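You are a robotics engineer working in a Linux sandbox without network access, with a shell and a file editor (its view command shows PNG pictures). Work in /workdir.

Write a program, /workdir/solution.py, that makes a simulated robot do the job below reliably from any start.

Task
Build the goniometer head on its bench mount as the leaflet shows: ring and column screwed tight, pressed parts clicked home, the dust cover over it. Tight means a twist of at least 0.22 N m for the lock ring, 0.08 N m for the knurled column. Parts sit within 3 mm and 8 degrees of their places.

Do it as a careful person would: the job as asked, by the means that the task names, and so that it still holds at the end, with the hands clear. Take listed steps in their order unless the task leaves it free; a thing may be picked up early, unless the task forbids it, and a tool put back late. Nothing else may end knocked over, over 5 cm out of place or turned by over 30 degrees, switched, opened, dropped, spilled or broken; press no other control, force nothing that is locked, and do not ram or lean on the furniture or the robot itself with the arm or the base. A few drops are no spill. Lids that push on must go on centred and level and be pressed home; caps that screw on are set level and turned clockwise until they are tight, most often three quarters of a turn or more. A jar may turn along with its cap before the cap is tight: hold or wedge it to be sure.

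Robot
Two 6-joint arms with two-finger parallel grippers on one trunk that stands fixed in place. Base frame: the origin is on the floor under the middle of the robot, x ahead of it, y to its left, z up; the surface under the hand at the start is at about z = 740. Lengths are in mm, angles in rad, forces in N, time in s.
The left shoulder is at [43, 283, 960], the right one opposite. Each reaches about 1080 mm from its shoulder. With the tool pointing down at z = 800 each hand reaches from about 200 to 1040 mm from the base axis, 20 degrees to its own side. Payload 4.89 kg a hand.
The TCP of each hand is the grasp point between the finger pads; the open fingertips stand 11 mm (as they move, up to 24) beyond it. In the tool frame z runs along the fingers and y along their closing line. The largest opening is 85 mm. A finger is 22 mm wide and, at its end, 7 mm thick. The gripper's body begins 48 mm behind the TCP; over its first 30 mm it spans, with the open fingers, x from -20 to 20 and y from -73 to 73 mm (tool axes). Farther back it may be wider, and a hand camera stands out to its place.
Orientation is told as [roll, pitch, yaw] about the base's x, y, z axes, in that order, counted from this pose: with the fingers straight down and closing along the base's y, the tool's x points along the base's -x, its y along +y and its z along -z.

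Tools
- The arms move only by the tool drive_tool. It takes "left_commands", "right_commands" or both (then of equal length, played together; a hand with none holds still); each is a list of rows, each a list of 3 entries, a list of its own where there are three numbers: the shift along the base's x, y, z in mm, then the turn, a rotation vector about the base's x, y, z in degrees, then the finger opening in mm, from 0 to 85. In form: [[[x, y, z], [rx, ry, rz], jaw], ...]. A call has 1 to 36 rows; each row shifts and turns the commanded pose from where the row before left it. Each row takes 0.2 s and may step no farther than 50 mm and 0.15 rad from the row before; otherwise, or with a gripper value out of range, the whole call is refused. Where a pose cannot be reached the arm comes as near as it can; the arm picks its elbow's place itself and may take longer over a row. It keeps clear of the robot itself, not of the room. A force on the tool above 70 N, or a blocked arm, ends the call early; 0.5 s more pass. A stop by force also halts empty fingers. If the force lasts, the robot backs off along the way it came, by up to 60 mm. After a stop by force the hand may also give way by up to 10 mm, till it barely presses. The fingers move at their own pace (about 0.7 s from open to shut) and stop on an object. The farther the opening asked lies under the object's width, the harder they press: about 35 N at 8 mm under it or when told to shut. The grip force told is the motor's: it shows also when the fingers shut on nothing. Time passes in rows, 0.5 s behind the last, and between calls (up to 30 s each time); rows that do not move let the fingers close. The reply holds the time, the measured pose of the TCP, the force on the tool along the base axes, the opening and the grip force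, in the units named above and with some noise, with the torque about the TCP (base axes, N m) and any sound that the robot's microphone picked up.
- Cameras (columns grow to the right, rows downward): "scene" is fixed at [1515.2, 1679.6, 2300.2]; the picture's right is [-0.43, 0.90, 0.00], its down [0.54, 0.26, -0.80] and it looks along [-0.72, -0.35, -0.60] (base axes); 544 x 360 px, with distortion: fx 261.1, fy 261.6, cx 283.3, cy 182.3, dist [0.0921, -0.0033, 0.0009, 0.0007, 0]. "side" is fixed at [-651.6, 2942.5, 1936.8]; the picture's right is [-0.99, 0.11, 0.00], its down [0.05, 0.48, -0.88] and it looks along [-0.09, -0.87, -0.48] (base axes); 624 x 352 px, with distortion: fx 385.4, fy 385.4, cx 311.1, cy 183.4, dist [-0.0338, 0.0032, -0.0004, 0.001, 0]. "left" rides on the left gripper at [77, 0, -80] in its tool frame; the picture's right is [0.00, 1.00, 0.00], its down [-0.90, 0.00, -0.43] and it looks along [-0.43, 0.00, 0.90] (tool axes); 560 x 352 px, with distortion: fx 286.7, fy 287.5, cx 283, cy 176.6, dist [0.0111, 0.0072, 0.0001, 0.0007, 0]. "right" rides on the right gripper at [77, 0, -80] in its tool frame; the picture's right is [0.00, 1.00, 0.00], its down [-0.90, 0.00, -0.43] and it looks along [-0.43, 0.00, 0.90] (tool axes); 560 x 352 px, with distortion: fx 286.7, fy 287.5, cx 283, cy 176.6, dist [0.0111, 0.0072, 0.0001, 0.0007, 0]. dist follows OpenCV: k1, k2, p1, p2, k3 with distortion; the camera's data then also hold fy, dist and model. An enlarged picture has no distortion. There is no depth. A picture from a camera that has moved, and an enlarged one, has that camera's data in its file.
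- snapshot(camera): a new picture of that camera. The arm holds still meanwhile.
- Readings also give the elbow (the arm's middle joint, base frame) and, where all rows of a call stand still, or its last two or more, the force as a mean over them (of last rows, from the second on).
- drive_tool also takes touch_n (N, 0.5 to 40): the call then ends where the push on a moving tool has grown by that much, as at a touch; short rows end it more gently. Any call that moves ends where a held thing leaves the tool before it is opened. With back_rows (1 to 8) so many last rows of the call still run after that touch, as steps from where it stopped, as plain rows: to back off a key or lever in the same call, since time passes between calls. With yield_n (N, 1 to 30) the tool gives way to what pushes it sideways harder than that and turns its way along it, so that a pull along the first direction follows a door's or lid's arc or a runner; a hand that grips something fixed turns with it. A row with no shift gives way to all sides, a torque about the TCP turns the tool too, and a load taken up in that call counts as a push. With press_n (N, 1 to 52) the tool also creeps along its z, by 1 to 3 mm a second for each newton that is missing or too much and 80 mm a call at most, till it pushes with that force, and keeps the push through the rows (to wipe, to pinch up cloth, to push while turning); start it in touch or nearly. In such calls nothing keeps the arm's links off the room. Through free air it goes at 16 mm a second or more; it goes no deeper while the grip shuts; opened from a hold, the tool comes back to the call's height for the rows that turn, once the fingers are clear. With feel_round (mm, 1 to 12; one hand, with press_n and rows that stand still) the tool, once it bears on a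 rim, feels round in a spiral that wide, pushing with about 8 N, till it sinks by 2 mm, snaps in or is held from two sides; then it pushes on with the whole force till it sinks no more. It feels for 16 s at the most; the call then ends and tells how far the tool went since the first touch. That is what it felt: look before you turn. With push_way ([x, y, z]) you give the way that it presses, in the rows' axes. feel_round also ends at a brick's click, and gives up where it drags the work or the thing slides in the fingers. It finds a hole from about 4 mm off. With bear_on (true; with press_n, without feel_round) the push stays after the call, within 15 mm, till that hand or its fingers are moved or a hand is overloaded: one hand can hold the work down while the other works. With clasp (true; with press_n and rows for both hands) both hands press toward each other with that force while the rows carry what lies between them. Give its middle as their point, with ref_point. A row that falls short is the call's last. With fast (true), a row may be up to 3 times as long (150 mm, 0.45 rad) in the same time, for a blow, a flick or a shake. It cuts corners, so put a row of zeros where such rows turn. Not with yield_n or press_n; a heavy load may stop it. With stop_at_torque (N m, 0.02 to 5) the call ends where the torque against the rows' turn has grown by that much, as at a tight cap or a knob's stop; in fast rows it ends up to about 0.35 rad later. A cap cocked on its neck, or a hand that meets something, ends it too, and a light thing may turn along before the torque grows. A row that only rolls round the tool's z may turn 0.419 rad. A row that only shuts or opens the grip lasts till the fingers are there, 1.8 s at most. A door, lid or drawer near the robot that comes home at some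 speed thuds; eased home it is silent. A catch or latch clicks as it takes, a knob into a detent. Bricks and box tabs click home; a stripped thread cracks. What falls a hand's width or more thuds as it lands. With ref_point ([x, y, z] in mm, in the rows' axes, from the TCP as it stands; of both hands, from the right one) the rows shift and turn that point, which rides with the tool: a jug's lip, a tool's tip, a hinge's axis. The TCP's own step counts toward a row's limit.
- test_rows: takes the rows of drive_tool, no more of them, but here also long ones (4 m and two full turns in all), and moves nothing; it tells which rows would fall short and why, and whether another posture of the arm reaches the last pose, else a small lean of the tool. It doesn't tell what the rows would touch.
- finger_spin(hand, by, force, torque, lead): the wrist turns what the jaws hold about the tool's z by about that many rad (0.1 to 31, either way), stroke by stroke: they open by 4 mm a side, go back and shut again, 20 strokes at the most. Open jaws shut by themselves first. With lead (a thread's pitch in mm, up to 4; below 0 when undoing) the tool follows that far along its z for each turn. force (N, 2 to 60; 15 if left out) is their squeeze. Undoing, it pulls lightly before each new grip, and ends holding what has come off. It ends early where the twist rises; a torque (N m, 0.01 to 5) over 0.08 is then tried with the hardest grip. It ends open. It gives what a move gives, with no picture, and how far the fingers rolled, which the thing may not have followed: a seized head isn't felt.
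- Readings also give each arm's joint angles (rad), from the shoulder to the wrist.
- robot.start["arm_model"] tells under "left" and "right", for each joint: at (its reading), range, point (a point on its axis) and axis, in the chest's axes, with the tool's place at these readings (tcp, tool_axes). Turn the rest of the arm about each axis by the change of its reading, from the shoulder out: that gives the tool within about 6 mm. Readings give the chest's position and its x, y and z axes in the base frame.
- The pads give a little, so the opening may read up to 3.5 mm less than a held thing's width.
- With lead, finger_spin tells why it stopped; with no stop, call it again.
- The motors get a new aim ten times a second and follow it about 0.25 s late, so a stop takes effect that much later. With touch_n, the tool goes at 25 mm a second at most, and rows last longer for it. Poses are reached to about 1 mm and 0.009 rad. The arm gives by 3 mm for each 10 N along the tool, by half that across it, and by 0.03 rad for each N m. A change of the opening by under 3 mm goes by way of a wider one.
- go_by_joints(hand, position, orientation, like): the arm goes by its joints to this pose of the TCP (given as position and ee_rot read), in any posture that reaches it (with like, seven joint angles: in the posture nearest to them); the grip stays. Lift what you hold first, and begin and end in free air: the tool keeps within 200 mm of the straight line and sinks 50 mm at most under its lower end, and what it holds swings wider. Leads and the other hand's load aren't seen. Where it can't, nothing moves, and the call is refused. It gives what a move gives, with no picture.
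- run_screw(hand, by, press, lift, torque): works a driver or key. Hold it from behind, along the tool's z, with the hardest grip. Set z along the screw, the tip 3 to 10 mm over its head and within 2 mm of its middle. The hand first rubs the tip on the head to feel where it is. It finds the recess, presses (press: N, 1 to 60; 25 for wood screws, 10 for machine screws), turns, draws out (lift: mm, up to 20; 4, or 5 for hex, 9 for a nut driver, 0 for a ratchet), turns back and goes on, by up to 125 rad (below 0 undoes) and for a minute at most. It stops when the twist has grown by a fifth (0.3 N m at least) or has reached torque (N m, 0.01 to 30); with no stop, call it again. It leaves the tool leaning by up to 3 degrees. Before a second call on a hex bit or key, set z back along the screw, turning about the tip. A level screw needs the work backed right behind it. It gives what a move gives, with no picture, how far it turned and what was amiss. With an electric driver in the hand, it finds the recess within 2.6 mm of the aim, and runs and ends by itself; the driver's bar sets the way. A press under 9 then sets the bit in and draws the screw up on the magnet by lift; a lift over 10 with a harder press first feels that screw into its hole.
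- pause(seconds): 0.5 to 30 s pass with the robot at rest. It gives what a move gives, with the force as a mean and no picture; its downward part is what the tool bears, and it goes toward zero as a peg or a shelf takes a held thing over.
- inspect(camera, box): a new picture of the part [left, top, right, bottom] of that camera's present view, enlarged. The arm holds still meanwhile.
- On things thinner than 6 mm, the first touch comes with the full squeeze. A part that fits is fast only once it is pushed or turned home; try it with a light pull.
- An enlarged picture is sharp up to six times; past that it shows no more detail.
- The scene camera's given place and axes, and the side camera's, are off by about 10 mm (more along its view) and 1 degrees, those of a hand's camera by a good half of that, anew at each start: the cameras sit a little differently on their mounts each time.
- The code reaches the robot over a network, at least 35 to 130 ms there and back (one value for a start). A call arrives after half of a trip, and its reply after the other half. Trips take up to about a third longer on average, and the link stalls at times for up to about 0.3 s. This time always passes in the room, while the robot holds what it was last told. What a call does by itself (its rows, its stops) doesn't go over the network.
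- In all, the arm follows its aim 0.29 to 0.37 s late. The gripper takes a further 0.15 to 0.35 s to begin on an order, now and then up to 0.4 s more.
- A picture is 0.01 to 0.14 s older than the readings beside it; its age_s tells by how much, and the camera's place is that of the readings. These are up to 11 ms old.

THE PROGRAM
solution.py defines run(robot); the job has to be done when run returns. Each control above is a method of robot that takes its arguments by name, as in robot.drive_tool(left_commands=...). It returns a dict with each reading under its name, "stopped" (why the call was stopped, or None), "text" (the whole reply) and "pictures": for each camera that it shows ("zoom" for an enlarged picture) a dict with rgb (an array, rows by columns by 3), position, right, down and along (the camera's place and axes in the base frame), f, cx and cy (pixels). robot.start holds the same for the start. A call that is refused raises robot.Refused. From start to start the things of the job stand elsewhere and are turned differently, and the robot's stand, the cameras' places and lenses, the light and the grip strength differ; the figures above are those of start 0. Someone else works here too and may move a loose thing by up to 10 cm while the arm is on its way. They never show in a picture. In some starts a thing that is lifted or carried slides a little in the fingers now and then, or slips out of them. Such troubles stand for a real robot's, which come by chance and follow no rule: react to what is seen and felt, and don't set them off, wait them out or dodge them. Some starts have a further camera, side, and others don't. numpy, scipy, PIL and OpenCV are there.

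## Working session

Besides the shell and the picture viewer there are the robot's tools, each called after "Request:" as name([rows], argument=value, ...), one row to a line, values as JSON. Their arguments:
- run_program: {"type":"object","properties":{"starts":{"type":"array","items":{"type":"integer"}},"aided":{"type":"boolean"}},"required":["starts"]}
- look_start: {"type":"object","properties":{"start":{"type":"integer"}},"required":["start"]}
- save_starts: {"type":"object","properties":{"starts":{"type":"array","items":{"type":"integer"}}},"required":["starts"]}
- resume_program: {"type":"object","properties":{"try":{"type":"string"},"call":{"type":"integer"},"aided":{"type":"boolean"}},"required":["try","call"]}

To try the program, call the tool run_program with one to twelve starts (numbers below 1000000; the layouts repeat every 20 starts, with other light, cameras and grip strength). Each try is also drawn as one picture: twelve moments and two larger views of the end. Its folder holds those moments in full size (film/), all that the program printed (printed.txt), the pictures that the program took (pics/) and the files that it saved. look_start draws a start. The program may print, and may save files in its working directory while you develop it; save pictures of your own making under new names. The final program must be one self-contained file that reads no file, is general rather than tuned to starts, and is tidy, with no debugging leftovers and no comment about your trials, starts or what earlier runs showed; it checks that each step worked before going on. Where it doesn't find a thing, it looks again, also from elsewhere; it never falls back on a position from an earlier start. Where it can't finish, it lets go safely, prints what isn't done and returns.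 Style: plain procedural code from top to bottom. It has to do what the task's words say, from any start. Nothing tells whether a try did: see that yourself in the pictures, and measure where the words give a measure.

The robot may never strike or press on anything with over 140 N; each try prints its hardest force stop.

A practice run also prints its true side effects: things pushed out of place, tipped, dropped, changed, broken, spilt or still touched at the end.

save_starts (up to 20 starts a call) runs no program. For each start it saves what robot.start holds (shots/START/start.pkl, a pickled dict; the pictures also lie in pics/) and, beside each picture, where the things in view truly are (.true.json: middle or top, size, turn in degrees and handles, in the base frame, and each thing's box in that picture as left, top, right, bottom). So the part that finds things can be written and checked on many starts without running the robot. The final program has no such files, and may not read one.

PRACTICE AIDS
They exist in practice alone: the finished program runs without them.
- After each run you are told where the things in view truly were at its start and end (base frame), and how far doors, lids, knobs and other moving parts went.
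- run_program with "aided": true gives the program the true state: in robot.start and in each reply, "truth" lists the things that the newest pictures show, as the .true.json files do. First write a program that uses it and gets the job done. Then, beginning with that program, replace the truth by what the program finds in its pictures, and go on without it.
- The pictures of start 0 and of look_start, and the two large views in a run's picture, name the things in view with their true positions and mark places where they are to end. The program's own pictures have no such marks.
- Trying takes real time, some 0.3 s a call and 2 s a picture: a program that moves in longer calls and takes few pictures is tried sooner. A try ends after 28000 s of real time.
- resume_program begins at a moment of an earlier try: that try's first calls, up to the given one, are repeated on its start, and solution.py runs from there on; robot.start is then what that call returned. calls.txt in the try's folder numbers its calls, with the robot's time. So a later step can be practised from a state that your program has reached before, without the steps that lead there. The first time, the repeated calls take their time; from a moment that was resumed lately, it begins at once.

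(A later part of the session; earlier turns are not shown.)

```bash
cd /workdir; cat src/d_*.py src/e_*.py
```

```text
# ---------------------------------------------------------------- the arms

SIDE = dict(left=1, right=-1)
DOWN = np.diag([-1.0, 1, -1, 1])   # the tool pointing down
UP = np.array([0, 0, 1.0])
GIVE = np.array([0.15, 0.15, 0.42])   # mm that the arm gives for each newton
now = {}       # the robot and its newest readings
aim = {}       # each hand's commanded pose
jaw = {}       # and opening
seating = {}   # how each camera sits on its gripper
held = {}      # the part in the fingers: name, hand, width, and its pose in the tool frame


class Setback(Exception):
    """A step has failed, and the part at hand has to be looked for anew."""


def ask(control, **arguments):
    now.update(getattr(now["robot"], control)(**arguments))
    heard = now["text"].partition("heard:")[2]
    now["snaps"] += heard.count("snap") + heard.count("click") - heard.count("pop")
    if held and now[held["hand"] + "_opening"] < held["width"] - 5:
        hand = held["hand"]
        aim[hand] = pose_of(hand)
        held.clear()
        raise Setback("it has left the fingers")


def pose_of(hand):
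    T = frame(*now[hand + "_position"])
    T[:3, :3] = Rotation.from_euler("xyz", now[hand + "_ee_rot"]).as_matrix()
    return T @ DOWN


def force_on(hand):
    return np.array(now[hand + "_contact_force"])


def arm_at(hand, angles):
    """The tool's pose and each joint's point and axis at these joint angles."""
    model, T, joints = now["arm_model"][hand], frame(*now["chest position"]), []
    for point, axis, angle in zip(np.array(model["point"]), np.array(model["axis"]), angles - model["at"]):
        joints.append((put(T, point), T[:3, :3] @ axis))
        T = T @ turned(axis * angle, point)
    tool = frame(*model["tcp"])
    tool[:3, :3] = np.transpose(model["tool_axes"])
    return T @ tool, *np.transpose(joints, (1, 0, 2))


def angles_for(hand, T):
    """The joint angles that give a tool pose with the elbow up, or None where that is out of reach."""
    model = now["arm_model"][hand]
    angles = np.array(model["at"], float)
    angles[6] -= SIDE[hand] * math.radians(yaw_of(inv(arm_at(hand, angles)[0]) @ T))
    for _ in range(25):
        tool, points, axes = arm_at(hand, angles)
        error = np.r_[(T[:3, 3] - tool[:3, 3]) / 300, rotation_of(T @ inv(tool))]
        if norm(error) < 0.003:
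            angles[6] = math.radians(wrapped(math.degrees(angles[6])))
            low, high = np.transpose(model["range"]) + np.outer([1, -1], [0.1, 0.1, -1, 0.25, 0.1, 0.1, 0.06])
            return angles if (angles > low).all() and (angles < high).all() and math.sin(angles[5]) > 0.35 else None
        J = np.c_[np.cross(axes, tool[:3, 3] - points) / 300, axes].T
        step = J.T @ np.linalg.solve(J @ J.T + 1e-3 * np.eye(6), error)
        angles += step / max(1, 2 * np.abs(step).max())
    return None


def way(hand, start, goal, step=45, turn=0.14):
    """Poses along the straight way to a goal, with the wrist going round the way that its range allows."""
    swing = onto(start[:3, 2], goal[:3, 2])
    twist = yaw_of(inv(turned(swing) @ start) @ goal)
    ends = [angles_for(hand, T) for T in (start, goal)] if abs(twist) > 20 else [None, None]
    if ends[1] is not None:
        roll = ends[1][6] - (now[hand + "_joint angles"] if ends[0] is None else ends[0])[6]
        twist += 360 * round((-SIDE[hand] * math.degrees(roll) - twist) / 360)
    shift = goal[:3, 3] - start[:3, 3]
    count = 1 + int(max(norm(shift) / step, math.hypot(norm(swing), math.radians(twist)) / turn))
    poses = [turned(swing * k, start[:3, 3]) @ start @ frame(yaw=twist * k) for k in np.arange(1, count + 1) / count]
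    return [frame(*(shift * (i + 1) / count)) @ T for i, T in enumerate(poses)]


def drive(hand, poses, rest=0, **options):
    """Takes the tool through these poses, a row each, and rests. False if it was stopped or fell short."""
    poses = [aim[hand], *poses]
    poses += poses[-1:] * rest
    rows = [[(b[:3, 3] - a[:3, 3]).tolist(), np.degrees(rotation_of(b @ inv(a))).tolist(), float(jaw[hand])]
            for a, b in zip(poses, poses[1:])]
    for first in range(0, len(rows), 36):
        ask("drive_tool", **{hand + "_commands": rows[first:first + 36]}, **options)
        if now["stopped"] or "out of reach" in now["text"]:
            aim[hand] = pose_of(hand)
            return False
    aim[hand], felt = poses[-1], frame(*(-force_on(hand) * GIVE)) @ pose_of(hand)
    if "press_n" in options or rest > 1 and norm(felt[:3, 3] - aim[hand][:3, 3]) > 2.2:
        aim[hand] = felt
    return True


def move(hand, goal, step=45, rest=0, **options):
    return drive(hand, way(hand, aim[hand], goal, step), rest, **options)


def shift(hand, by, step=10, rest=0, **options):
    return move(hand, frame(*by) @ aim[hand], step, rest, **options)


def set_jaw(hand, opening):
    if abs(opening - jaw[hand]) > 0.1:
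        jaw[hand] = opening
        drive(hand, [], 1)


def home_in(hand, goal, point=(0, 0, 0), within=(0.45, 0.45, 1.2)):
    """Nudges the tool, in free air, until a point that rides with it is where the goal pose puts it."""
    for attempt in range(4):
        error = put(goal, point) - put(pose_of(hand), point)
        if norm(error / within) < 1 + 0.25 * attempt or norm(force_on(hand)) > 4:
            break
        shift(hand, error * 0.7, rest=2)
    aim[hand] = frame(*(put(pose_of(hand), point) - put(goal, point))) @ goal


def relax(hand, across=np.zeros(3)):
    """Gives way, except along the given direction, until the tool hardly bears on anything."""
    for _ in range(3):
        force = force_on(hand) - (force_on(hand) @ across) * across
        if norm(force) < 2.8:
            break
        shift(hand, force * GIVE, rest=2)


# ---------------------------------------------------------------- keeping clear

def skin(shape):
    """Points all over a shape."""
    if "skin" not in shape:
        step, points = 2.5 * shape["step"], [shape["points"]]
        for planes, (low, high) in zip(shape["hulls"], shape["bounds"]):
            grid = np.mgrid[tuple(slice(a, b + step, step) for a, b in zip(low, high))].reshape(3, -1).T
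            outside = grid @ planes[:, :3].T + planes[:, 3]
            near = np.abs(outside.max(1)) < 0.6 * step
            grid = grid[near] - outside[near].max(1)[:, None] * planes[outside[near].argmax(1), :3]
            points.append(grid[(grid @ planes[:, :3].T + planes[:, 3]).max(1) < 0.1])
        shape["skin"] = np.vstack(points)
    return shape["skin"]


def obstacles(*without):
    """Rows of x, y, z and the berth to give that point, for everything that stands on the table."""
    rows = [np.zeros((0, 4))]
    for name, T in {**scenery, **built, **loose}.items():
        if name not in without:
            points = put(T, skin(SHAPES[kind_of(name)]))
            if name == "board":
                edges = put(T, SHAPES[name]["points"])
                points = np.vstack([points[points[:, 2] > BOARD_Z + 0.5], edges[edges[:, 2] > BOARD_Z - 0.5]])
            berth = dict(cover=6, leaflet=7).get(name, 1.5 if name in built or name == "board" else 2.5)
            rows.append(np.c_[points, np.full(len(points), berth)])
    return np.vstack(rows)


def clearance(T, boxes, cloud):
    """The least gap between boxes that ride with the tool and the obstacles or the ground."""
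    corners = put(T, corners_of(boxes).reshape(-1, 3))
    near = ((cloud[:, :3] > corners.min(0) - 30) & (cloud[:, :3] < corners.max(0) + 30)).all(1)
    points = put(inv(T), cloud[near, :3])
    gaps = [(norm(points - points.clip(b[::2], b[1::2]), axis=1) - cloud[near, 3]).min(initial=30) for b in boxes]
    return min(*gaps, (corners[:, 2] - ground(corners)).min())


def arm_fits(hand, T, cloud):
    """Whether the arm reaches a pose with its wrist and forearm clear of everything."""
    angles = angles_for(hand, T)
    if angles is None or T[2, 2] > -0.6 and T[0, 2] > 0.3:   # leaning far back, the hand would meet the forearm
        return False
    chain = arm_at(hand, angles)[1][3:]
    balls = np.vstack([np.linspace(a, b, 8) for a, b in zip(chain, chain[1:])])
    cloud = cloud[cloud[:, 2] > balls[:, 2].min() - 75][::3]
    if balls[:, 2].min() < BOARD_Z + 75 or (balls[:, 1] * SIDE[hand]).min() < -230:
        return False
    if "board" in scenery and balls[:, 1].min() < scenery["board"][1, 3] - WALL + 92:
        return False
    return (norm(balls[:, None] - cloud[:, :3], axis=2).T > np.interp(range(24), (18, 23), (72, 52))).all()


def outline(hand, opening):
    """The hand and its load as boxes in the tool frame."""
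    if held.get("hand") != hand:
        return hand_boxes(opening, opening)
    points = put(held["pose"], SHAPES[kind_of(held["name"])]["points"])
    return np.vstack([hand_boxes(held["width"], held["width"]), np.c_[points.min(0), points.max(0)].ravel()])


def at_least(T, z):
    return frame(z=max(0, z - T[2, 3])) @ T


def cleared(hand, T, gap):
    """The pose, raised as far as is needed to leave this gap round the hand."""
    boxes, cloud = outline(hand, 85), obstacles()
    while clearance(T, boxes, cloud) < gap:
        T = frame(z=10) @ T
    return T


def travel(hand, goal, opening=None, rest=3, lowest=950):
    """Goes up, across and down to a goal. A load is carried no higher than is safe."""
    cloud, start = obstacles(), aim[hand]
    boxes = outline(hand, max(now[hand + "_opening"], opening or 0))
    for level in range(830 if held else lowest, 1120, 30):
        across = way(hand, at_least(start, level), at_least(goal, level), 25)
        if all(clearance(T, boxes, cloud) > 10 for T in across) and all(arm_fits(hand, T, cloud) for T in across[::3]):
            break
    else:
        level = 1040
    stops = [start, at_least(start, level), at_least(goal, level), goal]
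    legs = [way(hand, a, b, 25 if held else 45) if norm(a - b) > 1e-6 else [] for a, b in zip(stops, stops[1:])]
    arrived = True
    if opening is not None and abs(opening - jaw[hand]) > 0.1:
        arrived = drive(hand, legs.pop(0))
        jaw[hand] = opening
    if not (arrived and drive(hand, [T for leg in legs for T in leg[:] + leg[-1:]], rest)):
        raise Setback("the arm was stopped on its way")


def park(hand):
    goal = frame(430, 420 * SIDE[hand], 1060) @ DOWN
    if norm(aim[hand] - goal) > 5:
        travel(hand, goal, 85, rest=0)


def make_way_for(hand):
    park("right" if hand == "left" else "left")


# ---------------------------------------------------------------- looking

ORDER = ("base", "ring", "rail", "lower", "pin1", "upper", "pin2", "column", "cup", "sample", "cover")
ALIKE = (("cover",), ("sample",), ("lower",), ("upper",), ("ring", "column"), ("pin", "cup"), ("base", "rail"))
VANTAGES = itertools.cycle(((0, 0), (55, -50), (20, 70), (-40, -130), (-40, 130)))   # each survey looks from elsewhere
leads = []         # sightings from the last survey that have not been looked into
false_leads = []   # places where there was nothing to grip


def picture(hand, box):
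    ask("inspect", camera=hand, box=[int(round(edge)) for edge in box])
    return view_of(now["pictures"]["zoom"], pose_of(hand), seating[hand], now[hand + "_opening"])


def look_at(hand, points, border):
    """An enlarged picture that holds these points and a border (mm) round them."""
    lens = now["lenses"][hand]
    height, width = lens["rgb"].shape[:2]
    points = put(inv(pose_of(hand) @ CAMERA @ seating[hand]), np.reshape(points, (-1, 3)))
    depths = points[:, 2:].clip(30)
    pixels = np.vstack([(points[:, :2] + side * border) / depths * lens["f"] + (lens["cx"], lens["cy"]) for side in (-1, 1)])
    half = np.array([1.6, 1]) * np.clip(max(np.ptp(pixels, axis=0) / [1.6, 1]), height / 6, height - 4) / 2
    middle = np.clip((pixels.min(0) + pixels.max(0)) / 2, half, (width, height) - half)
    return picture(hand, np.r_[middle - half, middle + half])


def middle_of(name, T):
    return put(T, SHAPES[kind_of(name)]["middle"])


def photograph_table():
    """Pictures from high above: per place its hand, a wide view and four enlarged tiles."""
    shots, (dx, dy) = [], next(VANTAGES)
    for x in (687, 437):
        for hand in sorted(SIDE, key=lambda hand: SIDE[hand] * aim[hand][1, 3]):
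            travel(hand, frame(x + dx, SIDE[hand] * 200 + dy, 1060) @ DOWN, 85)
        for hand in SIDE:
            height, width = now["lenses"][hand]["rgb"].shape[:2]
            tiles = [picture(hand, (u, v, u + 184, v + 115)) for v in (0, 115) for u in (99, 283)]
            shots.append((hand, picture(hand, (0, 0, width, height - 2)), stitched(tiles)))
    return shots


def calibrate_camera(hand):
    """Looks at the mount from several places to learn how the camera sits on the gripper."""
    make_way_for(hand)
    s, views = SIDE[hand], []
    for x, y, z, yaw in ((-90, 130, 260, 0), (10, 0, 260, 0), (0, -130, 260, 0), (0, 0, 105, 60), (0, 0, 85, -30), (0, 0, 85, -120)):
        goal = frame(*built["mount"][:3, 3]) @ frame(x, s * y, z, s * yaw) @ DOWN
        travel(hand, cleared(hand, goal, 15), 85, lowest=830)
        views.append(look_at(hand, put(built["mount"], ring_of(12) * 55 + [0, 0, 12]), 12))
    offset, mount, match = calibrate(views, built["mount"])
    if match > 0.4:
        seating[hand], built["mount"] = seating[hand] @ offset, mount
    return match > 0.4


def note_place(name, T):
    for other in [other for other, there in loose.items() if norm(middle_of(other, there) - middle_of(name, T)) < 11]:
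        del loose[other]
    loose[name] = T


def crowded(name, T):
    """Whether something else on the map takes up this place."""
    room = 0.75 * (min(SHAPES[kind_of(name)]["radius"], 40) + 10)
    return any(norm(middle_of(name, T) - middle_of(*other)) < room for other in loose.items())


def take_stock(shots):
    """Gives each missing part the best sighting that is not something else."""
    for kinds in ALIKE:
        wanted = [name for name in ORDER if kind_of(name) in kinds and name not in {**built, **loose}]
        views = [wide if kinds == ("cover",) else sharp for _, wide, sharp in shots]
        found = []
        for kind in dict.fromkeys(map(kind_of, wanted)):
            upright = sightings(kind, views, True)
            doubtful = SHAPES[kind]["radius"] < 20 or max([match for match, _, _ in upright], default=0) < 0.3
            found += upright + (sightings(kind, views, False) if doubtful else [])
        for match, kind, T in sorted(found, key=lambda f: -f[0]):
            middle = middle_of(kind, T)
            if match > (0.17 if kind == "cover" else 0.08) and all(norm(middle - place) > 12 for place in false_leads):
                leads.append((kind, T))
                free = [name for name in wanted if kind_of(name) == kind and name not in loose]
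                if free and not crowded(kind, T):
                    loose[free[0]] = T


def survey():
    """Maps the table anew. The cover is tall enough to be in the way, so the search goes on until it is on the map."""
    before = dict(loose)
    loose.clear()
    leads[:] = [(kind_of(name), T) for name, T in before.items()]
    for _ in range(3):
        take_stock(photograph_table())
        for name, T in before.items():
            if name not in loose and not crowded(name, T):
                loose[name] = T
        if "cover" in loose:
            break


def get_bearings():
    """Finds the mount, calibrates both cameras on it and maps the table."""
    for _ in range(3):
        shots = photograph_table()
        mounts = sightings("mount", [view for shot in shots for view in shot[1:]], True)
        if not mounts:
            continue
        mount = max(mounts, key=lambda f: f[0])[2]
        built["mount"] = scenery["board"] = frame(*mount[:2, 3], BOARD_Z, yaw_of(mount))
        covers = sightings("cover", [wide for _, wide, _ in shots], True)
        if covers:
            loose["cover"] = max(covers, key=lambda f: f[0])[2]
        before = dict(seating)
        if all(calibrate_camera(hand) or calibrate_camera(hand) for hand in SIDE):
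            for hand, *views in shots:
                for view in views:
                    view["T"] = view["T"] @ inv(before[hand]) @ seating[hand]
            find_scenery([view for shot in shots for view in shot[1:]])
            loose.clear()
            take_stock(shots)
            if "cover" not in loose:
                survey()
            return True
    return False


def view_from_above(hand, point, size, offsets):
    """A picture of a spot from the first of these places that is in reach and has a free sight of it."""
    cloud, choices = obstacles(), []
    for (x, y), z in itertools.product(offsets, (990, 1045)):
        goal = frame(point[0] + x, point[1] + y * SIDE[hand], z) @ DOWN
        if clearance(goal, outline(hand, 85), cloud) > 12 and arm_fits(hand, goal, cloud):
            eye = (goal @ CAMERA)[:3, 3]
            along = (cloud[:, :3] - point) @ (eye - point) / norm(eye - point)
            aside = norm(np.cross(cloud[:, :3] - point, eye - point), axis=1) / norm(eye - point)
            choices.append((((along > 25) & (aside < size) & (cloud[:, 2] > point[2] + 12)).any(), len(choices), goal))
            if not choices[-1][0]:
                break
    if not choices:
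        raise Setback("there is no place to look from")
    travel(hand, min(choices)[2], 85)
    return look_at(hand, point, size + 16)


def two_views(point, size):
    hand = "left" if point[1] > 0 else "right"
    make_way_for(hand)
    return [view_from_above(hand, point, size, offsets) for offsets in (
        ((-60, -90), (-60, 90), (-85, 0), (40, -170), (40, 170)), ((30, 30), (0, 60), (-30, 60), (-70, 80)))][::-1]


def identify(kind, T):
    """Looks closely at a sighting from two sides. Returns the kind and pose of what lies there, or None."""
    point, size = middle_of(kind, T), SHAPES[kind]["radius"]
    views = two_views(point, size)
    wanted = {kind_of(name) for name in ORDER if name not in built}
    match, again = refined(kind, locate(SHAPES[kind], [T], views[0], 10)[0][1], views)
    found = [(0.9 * match, kind, again)]
    for other in next(kinds for kinds in ALIKE if kind in kinds):
        if other in wanted:
            upright = sightings(other, views, True, point, True)
            doubtful = SHAPES[other]["radius"] < 20 or max([match for match, _, _ in upright], default=0) < 0.3
            found += upright + (sightings(other, views, False, point, True) if doubtful else [])
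    found = [f for f in found if norm(middle_of(f[1], f[2]) - point) < size + 8]
    match, kind, T = max(found, key=lambda f: f[0], default=(0, None, None))
    if match < 0.12:
        return None
    if kind != "cover":
        T = propped(SHAPES[kind], likeliest(kind, T, views, RESTING)[0], views)
    return kind, keyed(T, views) if kind == "base" else T


def find(name):
    """Makes sure where a loose part lies, searching the table anew if it is not where it was."""
    kind = kind_of(name)
    for surveys_left in (3, 2, 1, 0):
        places = [loose.pop(name)] if name in loose else []
        places += [T for other, T in leads if other == kind]
        for _ in range(3):
            if not places:
                break
            place = middle_of(kind, places[0])
            there = {other: loose.pop(other) for other in list(loose) if norm(middle_of(other, loose[other]) - place) < 11}
            seen = identify(kind, places[0])
            places = [T for T in places if norm(middle_of(kind, T) - place) > 20]
            leads[:] = [lead for lead in leads if norm(middle_of(*lead) - place) > 20]
            if seen and seen[0] == kind:
                leads[:] = [lead for lead in leads if lead[0] != kind or name == "pin1"]
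                return note_place(name, seen[1])
            if seen:
                note_place(next(other for other in ORDER[::-1] if kind_of(other) == seen[0]), seen[1])
            else:
                loose.update(there)
        if surveys_left:
            survey()
    raise LookupError(name)
```

```bash
cd /workdir; cat src/f_*.py
```

```text
# ---------------------------------------------------------------- picking up and putting down

# Where a part can be pinched: the turn of the fingers on it (or any turn, or by its ends), its width, the middle of
# the two faces, their half length, their lowest and highest z, and the usual height of the fingertips.
GRIPS = dict(
    base=[("any", 26, (0, 0), 0, 6, 23, 8), ("any", 36, (0, 0), 0, 0, 6, 1), ("ends", 30, (0, 0), 2, -2, 2, -8)],
    ring=[("any", 50, (0, 0), 0, 0, 16.5, 4.5)],
    rail=[(90, 30, (0, 0), 20, 0, 7, 1), (0, 49.7, (0, 4.25), 15, 0, 7, 1)],
    lower=[(90, 49.7, (-4.25, 0), 15, 0, 12, 2.5), (0, 30, (-4.25, 0), 24, 0, 12, 2.5)],
    upper=[(0, 30, (0, 0), 15, 0, 12, 2.5), (90, 30, (0, 0), 15, 5, 12, 2.5)],
    pin=[("any", 12, (0, 0), 0, 6.7, 29.2, 19.5), ("ends", 30, (0, 0), 2, -2, 2, -8)],
    column=[("any", 21.6, (0, 0), 0, 13, 23.2, 14), ("ends", 30, (0, 0), 2, -2, 2, -8)],
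    cup=[("any", 18, (0, 0), 0, 0.5, 13.5, 2), ("ends", 14, (0, 0), 6, -6, 6, -7)],
    sample=[("any", 12, (0, 0), 0, 0.7, 11, 4)],
    cover=[("any", 20, (0, 0), 0, 141, 159, 146)],
)
SHIFTS = np.arange(-21.0, 22)
IN_FINGERS = (2, 1, 2, 0.005, 0.2, 0.005)   # a fit's slack, in the tool frame, for a part between the pads
tried = []        # the tool's orientations with which the part at hand has been reached for
spots_used = []   # and the places where things have been set aside for its sake


def depth_limits(tool, boxes, cloud):
    """For each shift along the tool's x, how far the tool must stay back along its z (below zero) to touch nothing."""
    x, y, z = put(inv(tool), cloud[:, :3]).T
    berth, limits = cloud[:, 3], np.zeros(len(SHIFTS))
    for x0, x1, y0, y1, z0, z1 in boxes:
        k = (y > y0 - berth) & (y < y1 + berth) & (z < z1 + berth) & (z > z0 - 45) & (x > x0 - 30) & (x < x1 + 30)
        hit = np.abs(x[k] - SHIFTS[:, None] - (x0 + x1) / 2) < (x1 - x0) / 2 + berth[k]
        limits = np.minimum(limits, np.where(hit, z[k] - z1 - berth[k] / 2, 0).min(1, initial=0))
    corners = (put(tool, corners_of(boxes)) + SHIFTS[:, None, None, None] * tool[:3, 0]).reshape(-1, 3)
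    gaps = (corners[:, 2] - ground(corners)).reshape(len(SHIFTS), -1, 8).min(2) - np.where(np.arange(len(boxes)) < 4, 1.2, 8)
    return np.minimum(limits, gaps.min(1) / -tool[2, 2])


def uppermost(T):
    """The direction round a part's axis (degrees) that points most upward."""
    return math.degrees(math.atan2(T[2, 1], T[2, 0]))


def holds(kind, T):
    """The ways to hold a part from above: tool pose in the part's frame, width, face points in the tool frame, lean."""
    for turn, width, (x, y), half, low, high, tips in GRIPS[kind]:
        faces = np.array([(s, 0, z) for s in np.arange(-half, half + 1, 2) for z in np.arange(low + 0.25, high, 0.5)])
        if turn == "ends":
            pinches = [frame(0, 0, width / 2, uppermost(T)) @ pitched(90) @ frame(yaw=yaw) for yaw in (90, 270)]
        else:
            yaws = uppermost(T) + np.arange(0, 360, 15) if turn == "any" else (turn, turn + 180)
            pinches = [frame(x, y, 0, yaw) for yaw in yaws]
        for pinch, lean in itertools.product(pinches, range(-180, 180, 15)):
            tool = frame(z=tips + 7) @ pitched(lean) @ DOWN @ frame(z=7 - fingertip(width))
            if (T @ pinch @ tool)[2, 2] < -0.45 and abs((T @ pinch)[2, 1]) < 0.52:
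                yield pinch @ tool, width, put(inv(tool), faces), 90 if turn == "ends" else lean


def firmness(faces, width, depths):
    """For each shift, how much of a part's faces lies well between the pads; 1 is plenty."""
    between = (np.abs(faces[:, 0] - SHIFTS[:, None]) < 9.8) & (faces[:, 2] - depths[:, None] < fingertip(width) - 2.2)
    return np.minimum(between.sum(1) / (16 if len(faces) < 50 else 90), 1)


def plan(name, goals, berths=1.0):
    """The best hold that is free at the part and along one of the goals, each a cost and poses that end at it.

    Returns hand, grip, width, opening and goal, or None.
    """
    kind, T = kind_of(name), loose[name]
    cloud, own = obstacles(name) * [1, 1, 1, berths], put(T, skin(SHAPES[kind]))
    here, there = (cloud[norm(cloud[:, :3] - P[:3, 3], axis=1) < 330] for P in (T, goals[0][1][-1]))
    options, known = [], {}
    for (grip, width, faces, lean), (cost, poses) in itertools.product(holds(kind, T), goals):
        if (poses[-1] @ grip)[2, 2] < -0.33:
            cost += 0.3 * abs(lean) + sum(tilt_of(P) ** 2 / 150 + 0.02 * abs(yaw_of(P)) for P in (T @ grip @ DOWN, poses[-1] @ grip @ DOWN))
            cost += 40 * max(0, 0.6 + (T @ grip @ CAMERA)[2, 2])
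            cost += 12 * sum((R * (T @ grip)[:3, :3]).sum() > 2.7 for R in tried[:-1])
            options += [(cost - 0.05 * SIDE[hand] * T[1, 3] - gap, hand, gap, grip, width, faces, poses) for hand in SIDE for gap in (12, 6)]
    least, chosen = 999, None
    for cost, hand, gap, grip, width, faces, poses in sorted(options, key=lambda option: option[0]):
        if cost > least:
            break
        start, end = [(w, *(P @ grip).round(1).ravel()) for w, P in ((width + gap, T), (width, poses[-1]))]
        if start not in known:
            wider = own[np.abs(put(inv(T @ grip), own)[:, 1]) > width / 2 + 0.5]
            known[start] = depth_limits(T @ grip, hand_boxes(width + gap, width), np.vstack([here, np.c_[wider, np.full(len(wider), 1.5)]]))
        if firmness(faces, width, known[start]).max() < 0.4:
            continue
        if end not in known:
            known[end] = np.min([depth_limits(P @ grip, hand_boxes(width + 7, width), there) for P in poses], axis=0)
        depths = np.minimum(known[start], known[end])
        firm = firmness(faces, width, depths)
        costs = cost + 40 * (1 - firm) + 0.3 * np.abs(SHIFTS) + 9999 * (firm < 0.4)
        if costs.min() < least:
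            grip = grip @ frame(SHIFTS[costs.argmin()], 0, depths[costs.argmin()])
            for tool in (T @ grip, poses[-1] @ grip, at_least(T @ grip, 950), frame(z=60) @ poses[-1] @ grip):
                key = (hand, *tool[:3, :3].round(1).ravel(), *(tool[:3, 3] // 25))
                if key not in known:
                    known[key] = arm_fits(hand, tool, cloud)
                if not known[key]:
                    break
            else:
                least, chosen = costs.min(), (hand, grip, width, width + gap, poses[-1])
    return chosen


def room_to_lean(spot, cloud):
    """The sides (degrees) from which a hand could reach for this spot at a slant."""
    tools = {yaw: spot @ frame(z=10, yaw=yaw) @ pitched(47) @ DOWN @ frame(z=-24) for yaw in range(-135, 180, 45)}
    return [yaw for yaw, tool in tools.items() if clearance(tool, hand_boxes(45, 45)[4:], cloud) > 8
            and any(arm_fits(hand, tool, cloud) and arm_fits(hand, at_least(tool, 950), cloud) for hand in SIDE)]


def free_spot(name):
    """A flat place in easy reach, well away from everything else, and the sides from which a hand can lean in there."""
    mount, cloud, radius = built["mount"], obstacles(name), 45 if name == "cover" else SHAPES[kind_of(name)]["radius"] + 8
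    low, tall = (cloud[cloud[:, 2] > BOARD_Z + height, :2][::4] for height in (0.5, 60))
    places = []
    for x, y in itertools.product(np.arange(460, mount[0, 3] + 120, 20), np.arange(-340, 341, 20)):
        heights = ground(ring_of(12) * radius + (x, y, 0))
        if np.ptp(heights) == 0 and heights[0] <= BOARD_Z:
            worth = min(norm(low - (x, y), axis=1).min(), radius + 45) - 0.04 * norm(loose[name][:2, 3] - (x, y))
            if name == "cover":
                worth += 0.5 * min(norm(mount[:2, 3] - (x, y)), 230)
            else:
                worth += 0.2 * norm(tall - (x, y), axis=1).min(initial=250) - 0.06 * abs(y) + 25 * (heights[0] == BOARD_Z)
            places.append((worth - 40 * sum(norm(used - (x, y)) < 50 for used in spots_used), x, y, heights[0]))
    for _, *place in sorted(places, reverse=True):
        sides = room_to_lean(frame(*place), cloud)
        if len(sides) > 1:
            return frame(*place), sides
    raise Setback("there is no free place")


def in_tool_frame(view, hand):
    back = inv(pose_of(hand))
    return dict(view, T=back @ view["T"], blockers=[(hulls, back @ B) for hulls, B in view["blockers"]])


def has_slid(hand):
    """Looks whether the held part sits otherwise in the fingers than when it was picked up, and notes how far down."""
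    shape, (pose, before, best) = SHAPES[kind_of(held["name"])], held["at_first"]
    view = in_tool_frame(look_at(hand, put(pose_of(hand) @ pose, shape["points"]), 6), hand)
    looks, match = fit(shape, before, [view], IN_FINGERS)
    if match > 0.65 * best:
        points, normals = visible_edges(shape, before, view)
        if held["name"] == "cover":
            held["pose"] = looks
        if held["name"] == "cover" or np.percentile(np.abs(((put(looks @ inv(before), points) - points) * normals).sum(1)), 85) < 1:
            return False
    slides = [frame(*(-pose_of(hand)[2, :3] * far)) for far in np.arange(-8, 10, 0.5)]
    held["pose"] = max(slides, key=lambda slide: support(shape, slide @ before, [view])) @ pose
    return True


def withdraw(hand, opening):
    """Opens the fingers and backs off."""
    held.clear()
    set_jaw(hand, min(opening, 85))
    move(hand, aim[hand] @ frame(z=-24), step=6)


def look_again(kind, T, view, slack, radius=0):
    """Corrects the pose of a part from one picture. Returns it with its match; a round part keeps its turn."""
    seen, match = likeliest(kind, T, [view], slack)
    if radius:
        elsewhere = likeliest(kind, locate(SHAPES[kind], [T], view, radius, 0.4)[0][1], [view], slack)
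        seen, match = elsewhere if elsewhere[1] > match + 0.08 else (seen, match)
    sight, moved = middle_of(kind, seen) - view["T"][:3, 3], middle_of(kind, seen) - middle_of(kind, T)
    if norm(rotation_of(inv(T) @ seen)) < 0.3:   # a grazing view tells little about the distance along it
        seen = frame(*(-sight * (sight @ moved) / (sight @ (sight * [1, 1, 4])))) @ seen
    return seen @ frame(yaw=-yaw_of(inv(T) @ seen) * (kind in ROUND)), match


def pick(name, hand, grip, width, opening):
    """Grips a part and lifts it. False, with the hand empty, if it lies another way round than it seemed."""
    kind, planned = kind_of(name), loose[name]
    shape, lean = SHAPES[kind], 0.03 if kind == "cover" else 5e-4
    tried.append((planned @ grip)[:3, :3])
    make_way_for(hand)
    travel(hand, planned @ grip @ frame(z=-40), opening)
    view = look_at(hand, put(planned, shape["points"]), 10)
    T, match = look_again(kind, planned, view, (20, 20, 10 * lean, lean, lean, 1), 7)
    if match < (0.2 if kind == "cover" else 0.4):
        raise Setback("it is not where it was")
    loose[name] = T
    if norm(middle_of(name, T) - middle_of(name, planned)) > (8 if kind == "cover" else 4):
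        raise Setback("it has been moved")
    if norm(rotation_of(inv(planned) @ T)) > 0.3:
        return False

    tool = T @ grip
    move(hand, tool @ frame(z=-14), step=15, rest=2)
    home_in(hand, tool @ frame(z=-14), (0, 0, 20), (1, 1, 1.5))
    if move(hand, aim[hand] @ frame(z=13.5), step=4, rest=2, touch_n=4):
        home_in(hand, tool, (0, 0, 20), (1.3, 1.3, 0.7))
    elif put(inv(tool), pose_of(hand)[:3, 3])[2] < -3:
        raise Setback("the fingers met something")
    else:
        move(hand, aim[hand] @ frame(z=-0.7), rest=2)
    set_jaw(hand, 0)
    if not -4 < now[hand + "_opening"] - width < 2.5:
        false_leads.extend([middle_of(name, T)] * (now[hand + "_opening"] < 3))
        withdraw(hand, opening)
        raise Setback("the fingers did not close on it")

    x, _, z = put(inv(pose_of(hand)), tool[:3, 3])
    gripped = pose_of(hand) @ frame(x, 0, z) @ inv(grip)
    view = look_at(hand, put(gripped, shape["points"]), 6)
    seen, match = look_again(kind, gripped, view, (2, 2, 10 * lean, lean, lean, 0.005))
    if match > 0.3 and norm(rotation_of(inv(gripped) @ seen)) > 0.35:
        loose[name] = seen
        withdraw(hand, opening)
        return False
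    pose = inv(pose_of(hand)) @ (seen if match > 0.3 else gripped)
    held.update(name=name, hand=hand, width=width, pose=pose, origin=loose.pop(name),
                at_first=(pose, *fit(shape, pose, [in_tool_frame(view, hand)], IN_FINGERS)))
    shift(hand, 24 * UP, step=6)
    return True


def put_down(hand, goal):
    """Sets the held part down gently in this pose and lets go of it."""
    name = held["name"]
    travel(hand, frame(z=22) @ goal @ inv(held["pose"]), rest=1)
    shift(hand, -10 * UP, step=5, touch_n=5)
    shift(hand, -18 * UP, step=1.5, rest=2, touch_n=2.5)
    relax(hand)
    loose[name] = settled(SHAPES[kind_of(name)], pose_of(hand) @ held["pose"])
    withdraw(hand, held["width"] + 7)


def set_aside(name):
    """Moves a part to a free place. False if it can't be gripped.

    It is set upright, or let go at a slant from which it drops upright, or else laid down so that it is easy to reach for.
    """
    kind, (spot, sides) = kind_of(name), free_spot(name)
    shape, ways, goals = SHAPES[kind], resting_ways(kind), []
    spins = (0, 90, 180, 270)
    if kind in ROUND:
        spins = 180 - uppermost(loose[name]) + np.arange(0, 360, 45 if tilt_of(loose[name]) > 155 else 360)
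    for spin, slant in itertools.product(spins, (0, 15, 30, 45)):
        T = pitched(slant) @ frame(yaw=spin)
        points, middle = put(T, shape["points"]), put(T, shape["middle"])
        foot = points[points[:, 2].argmin()]
        if slant == 0 or foot[0] - middle[0] > 0.17 * (middle[2] - foot[2]):
            T = frame(*-middle[:2], 2.5 * (slant > 0) - foot[2]) @ T
            goals += [(slant, [spot @ frame(yaw=yaw) @ T]) for yaw in range(0, 360, 45)]
    for lying in [ways[1] @ frame(yaw=spin) for spin in spins] if kind in ROUND else ways[1:]:
        goals += [(120 - 60 * lying[2, 2] + 0.1 * abs(yaw), [spot @ frame(yaw=yaw) @ lying]) for yaw in sides]
    chosen = plan(name, goals) or plan(name, goals, 0.4)
    if chosen and pick(name, *chosen[:4]):
        spots_used.append(spot[:2, 3])
        put_down(chosen[0], chosen[4])
    return chosen is not None
```

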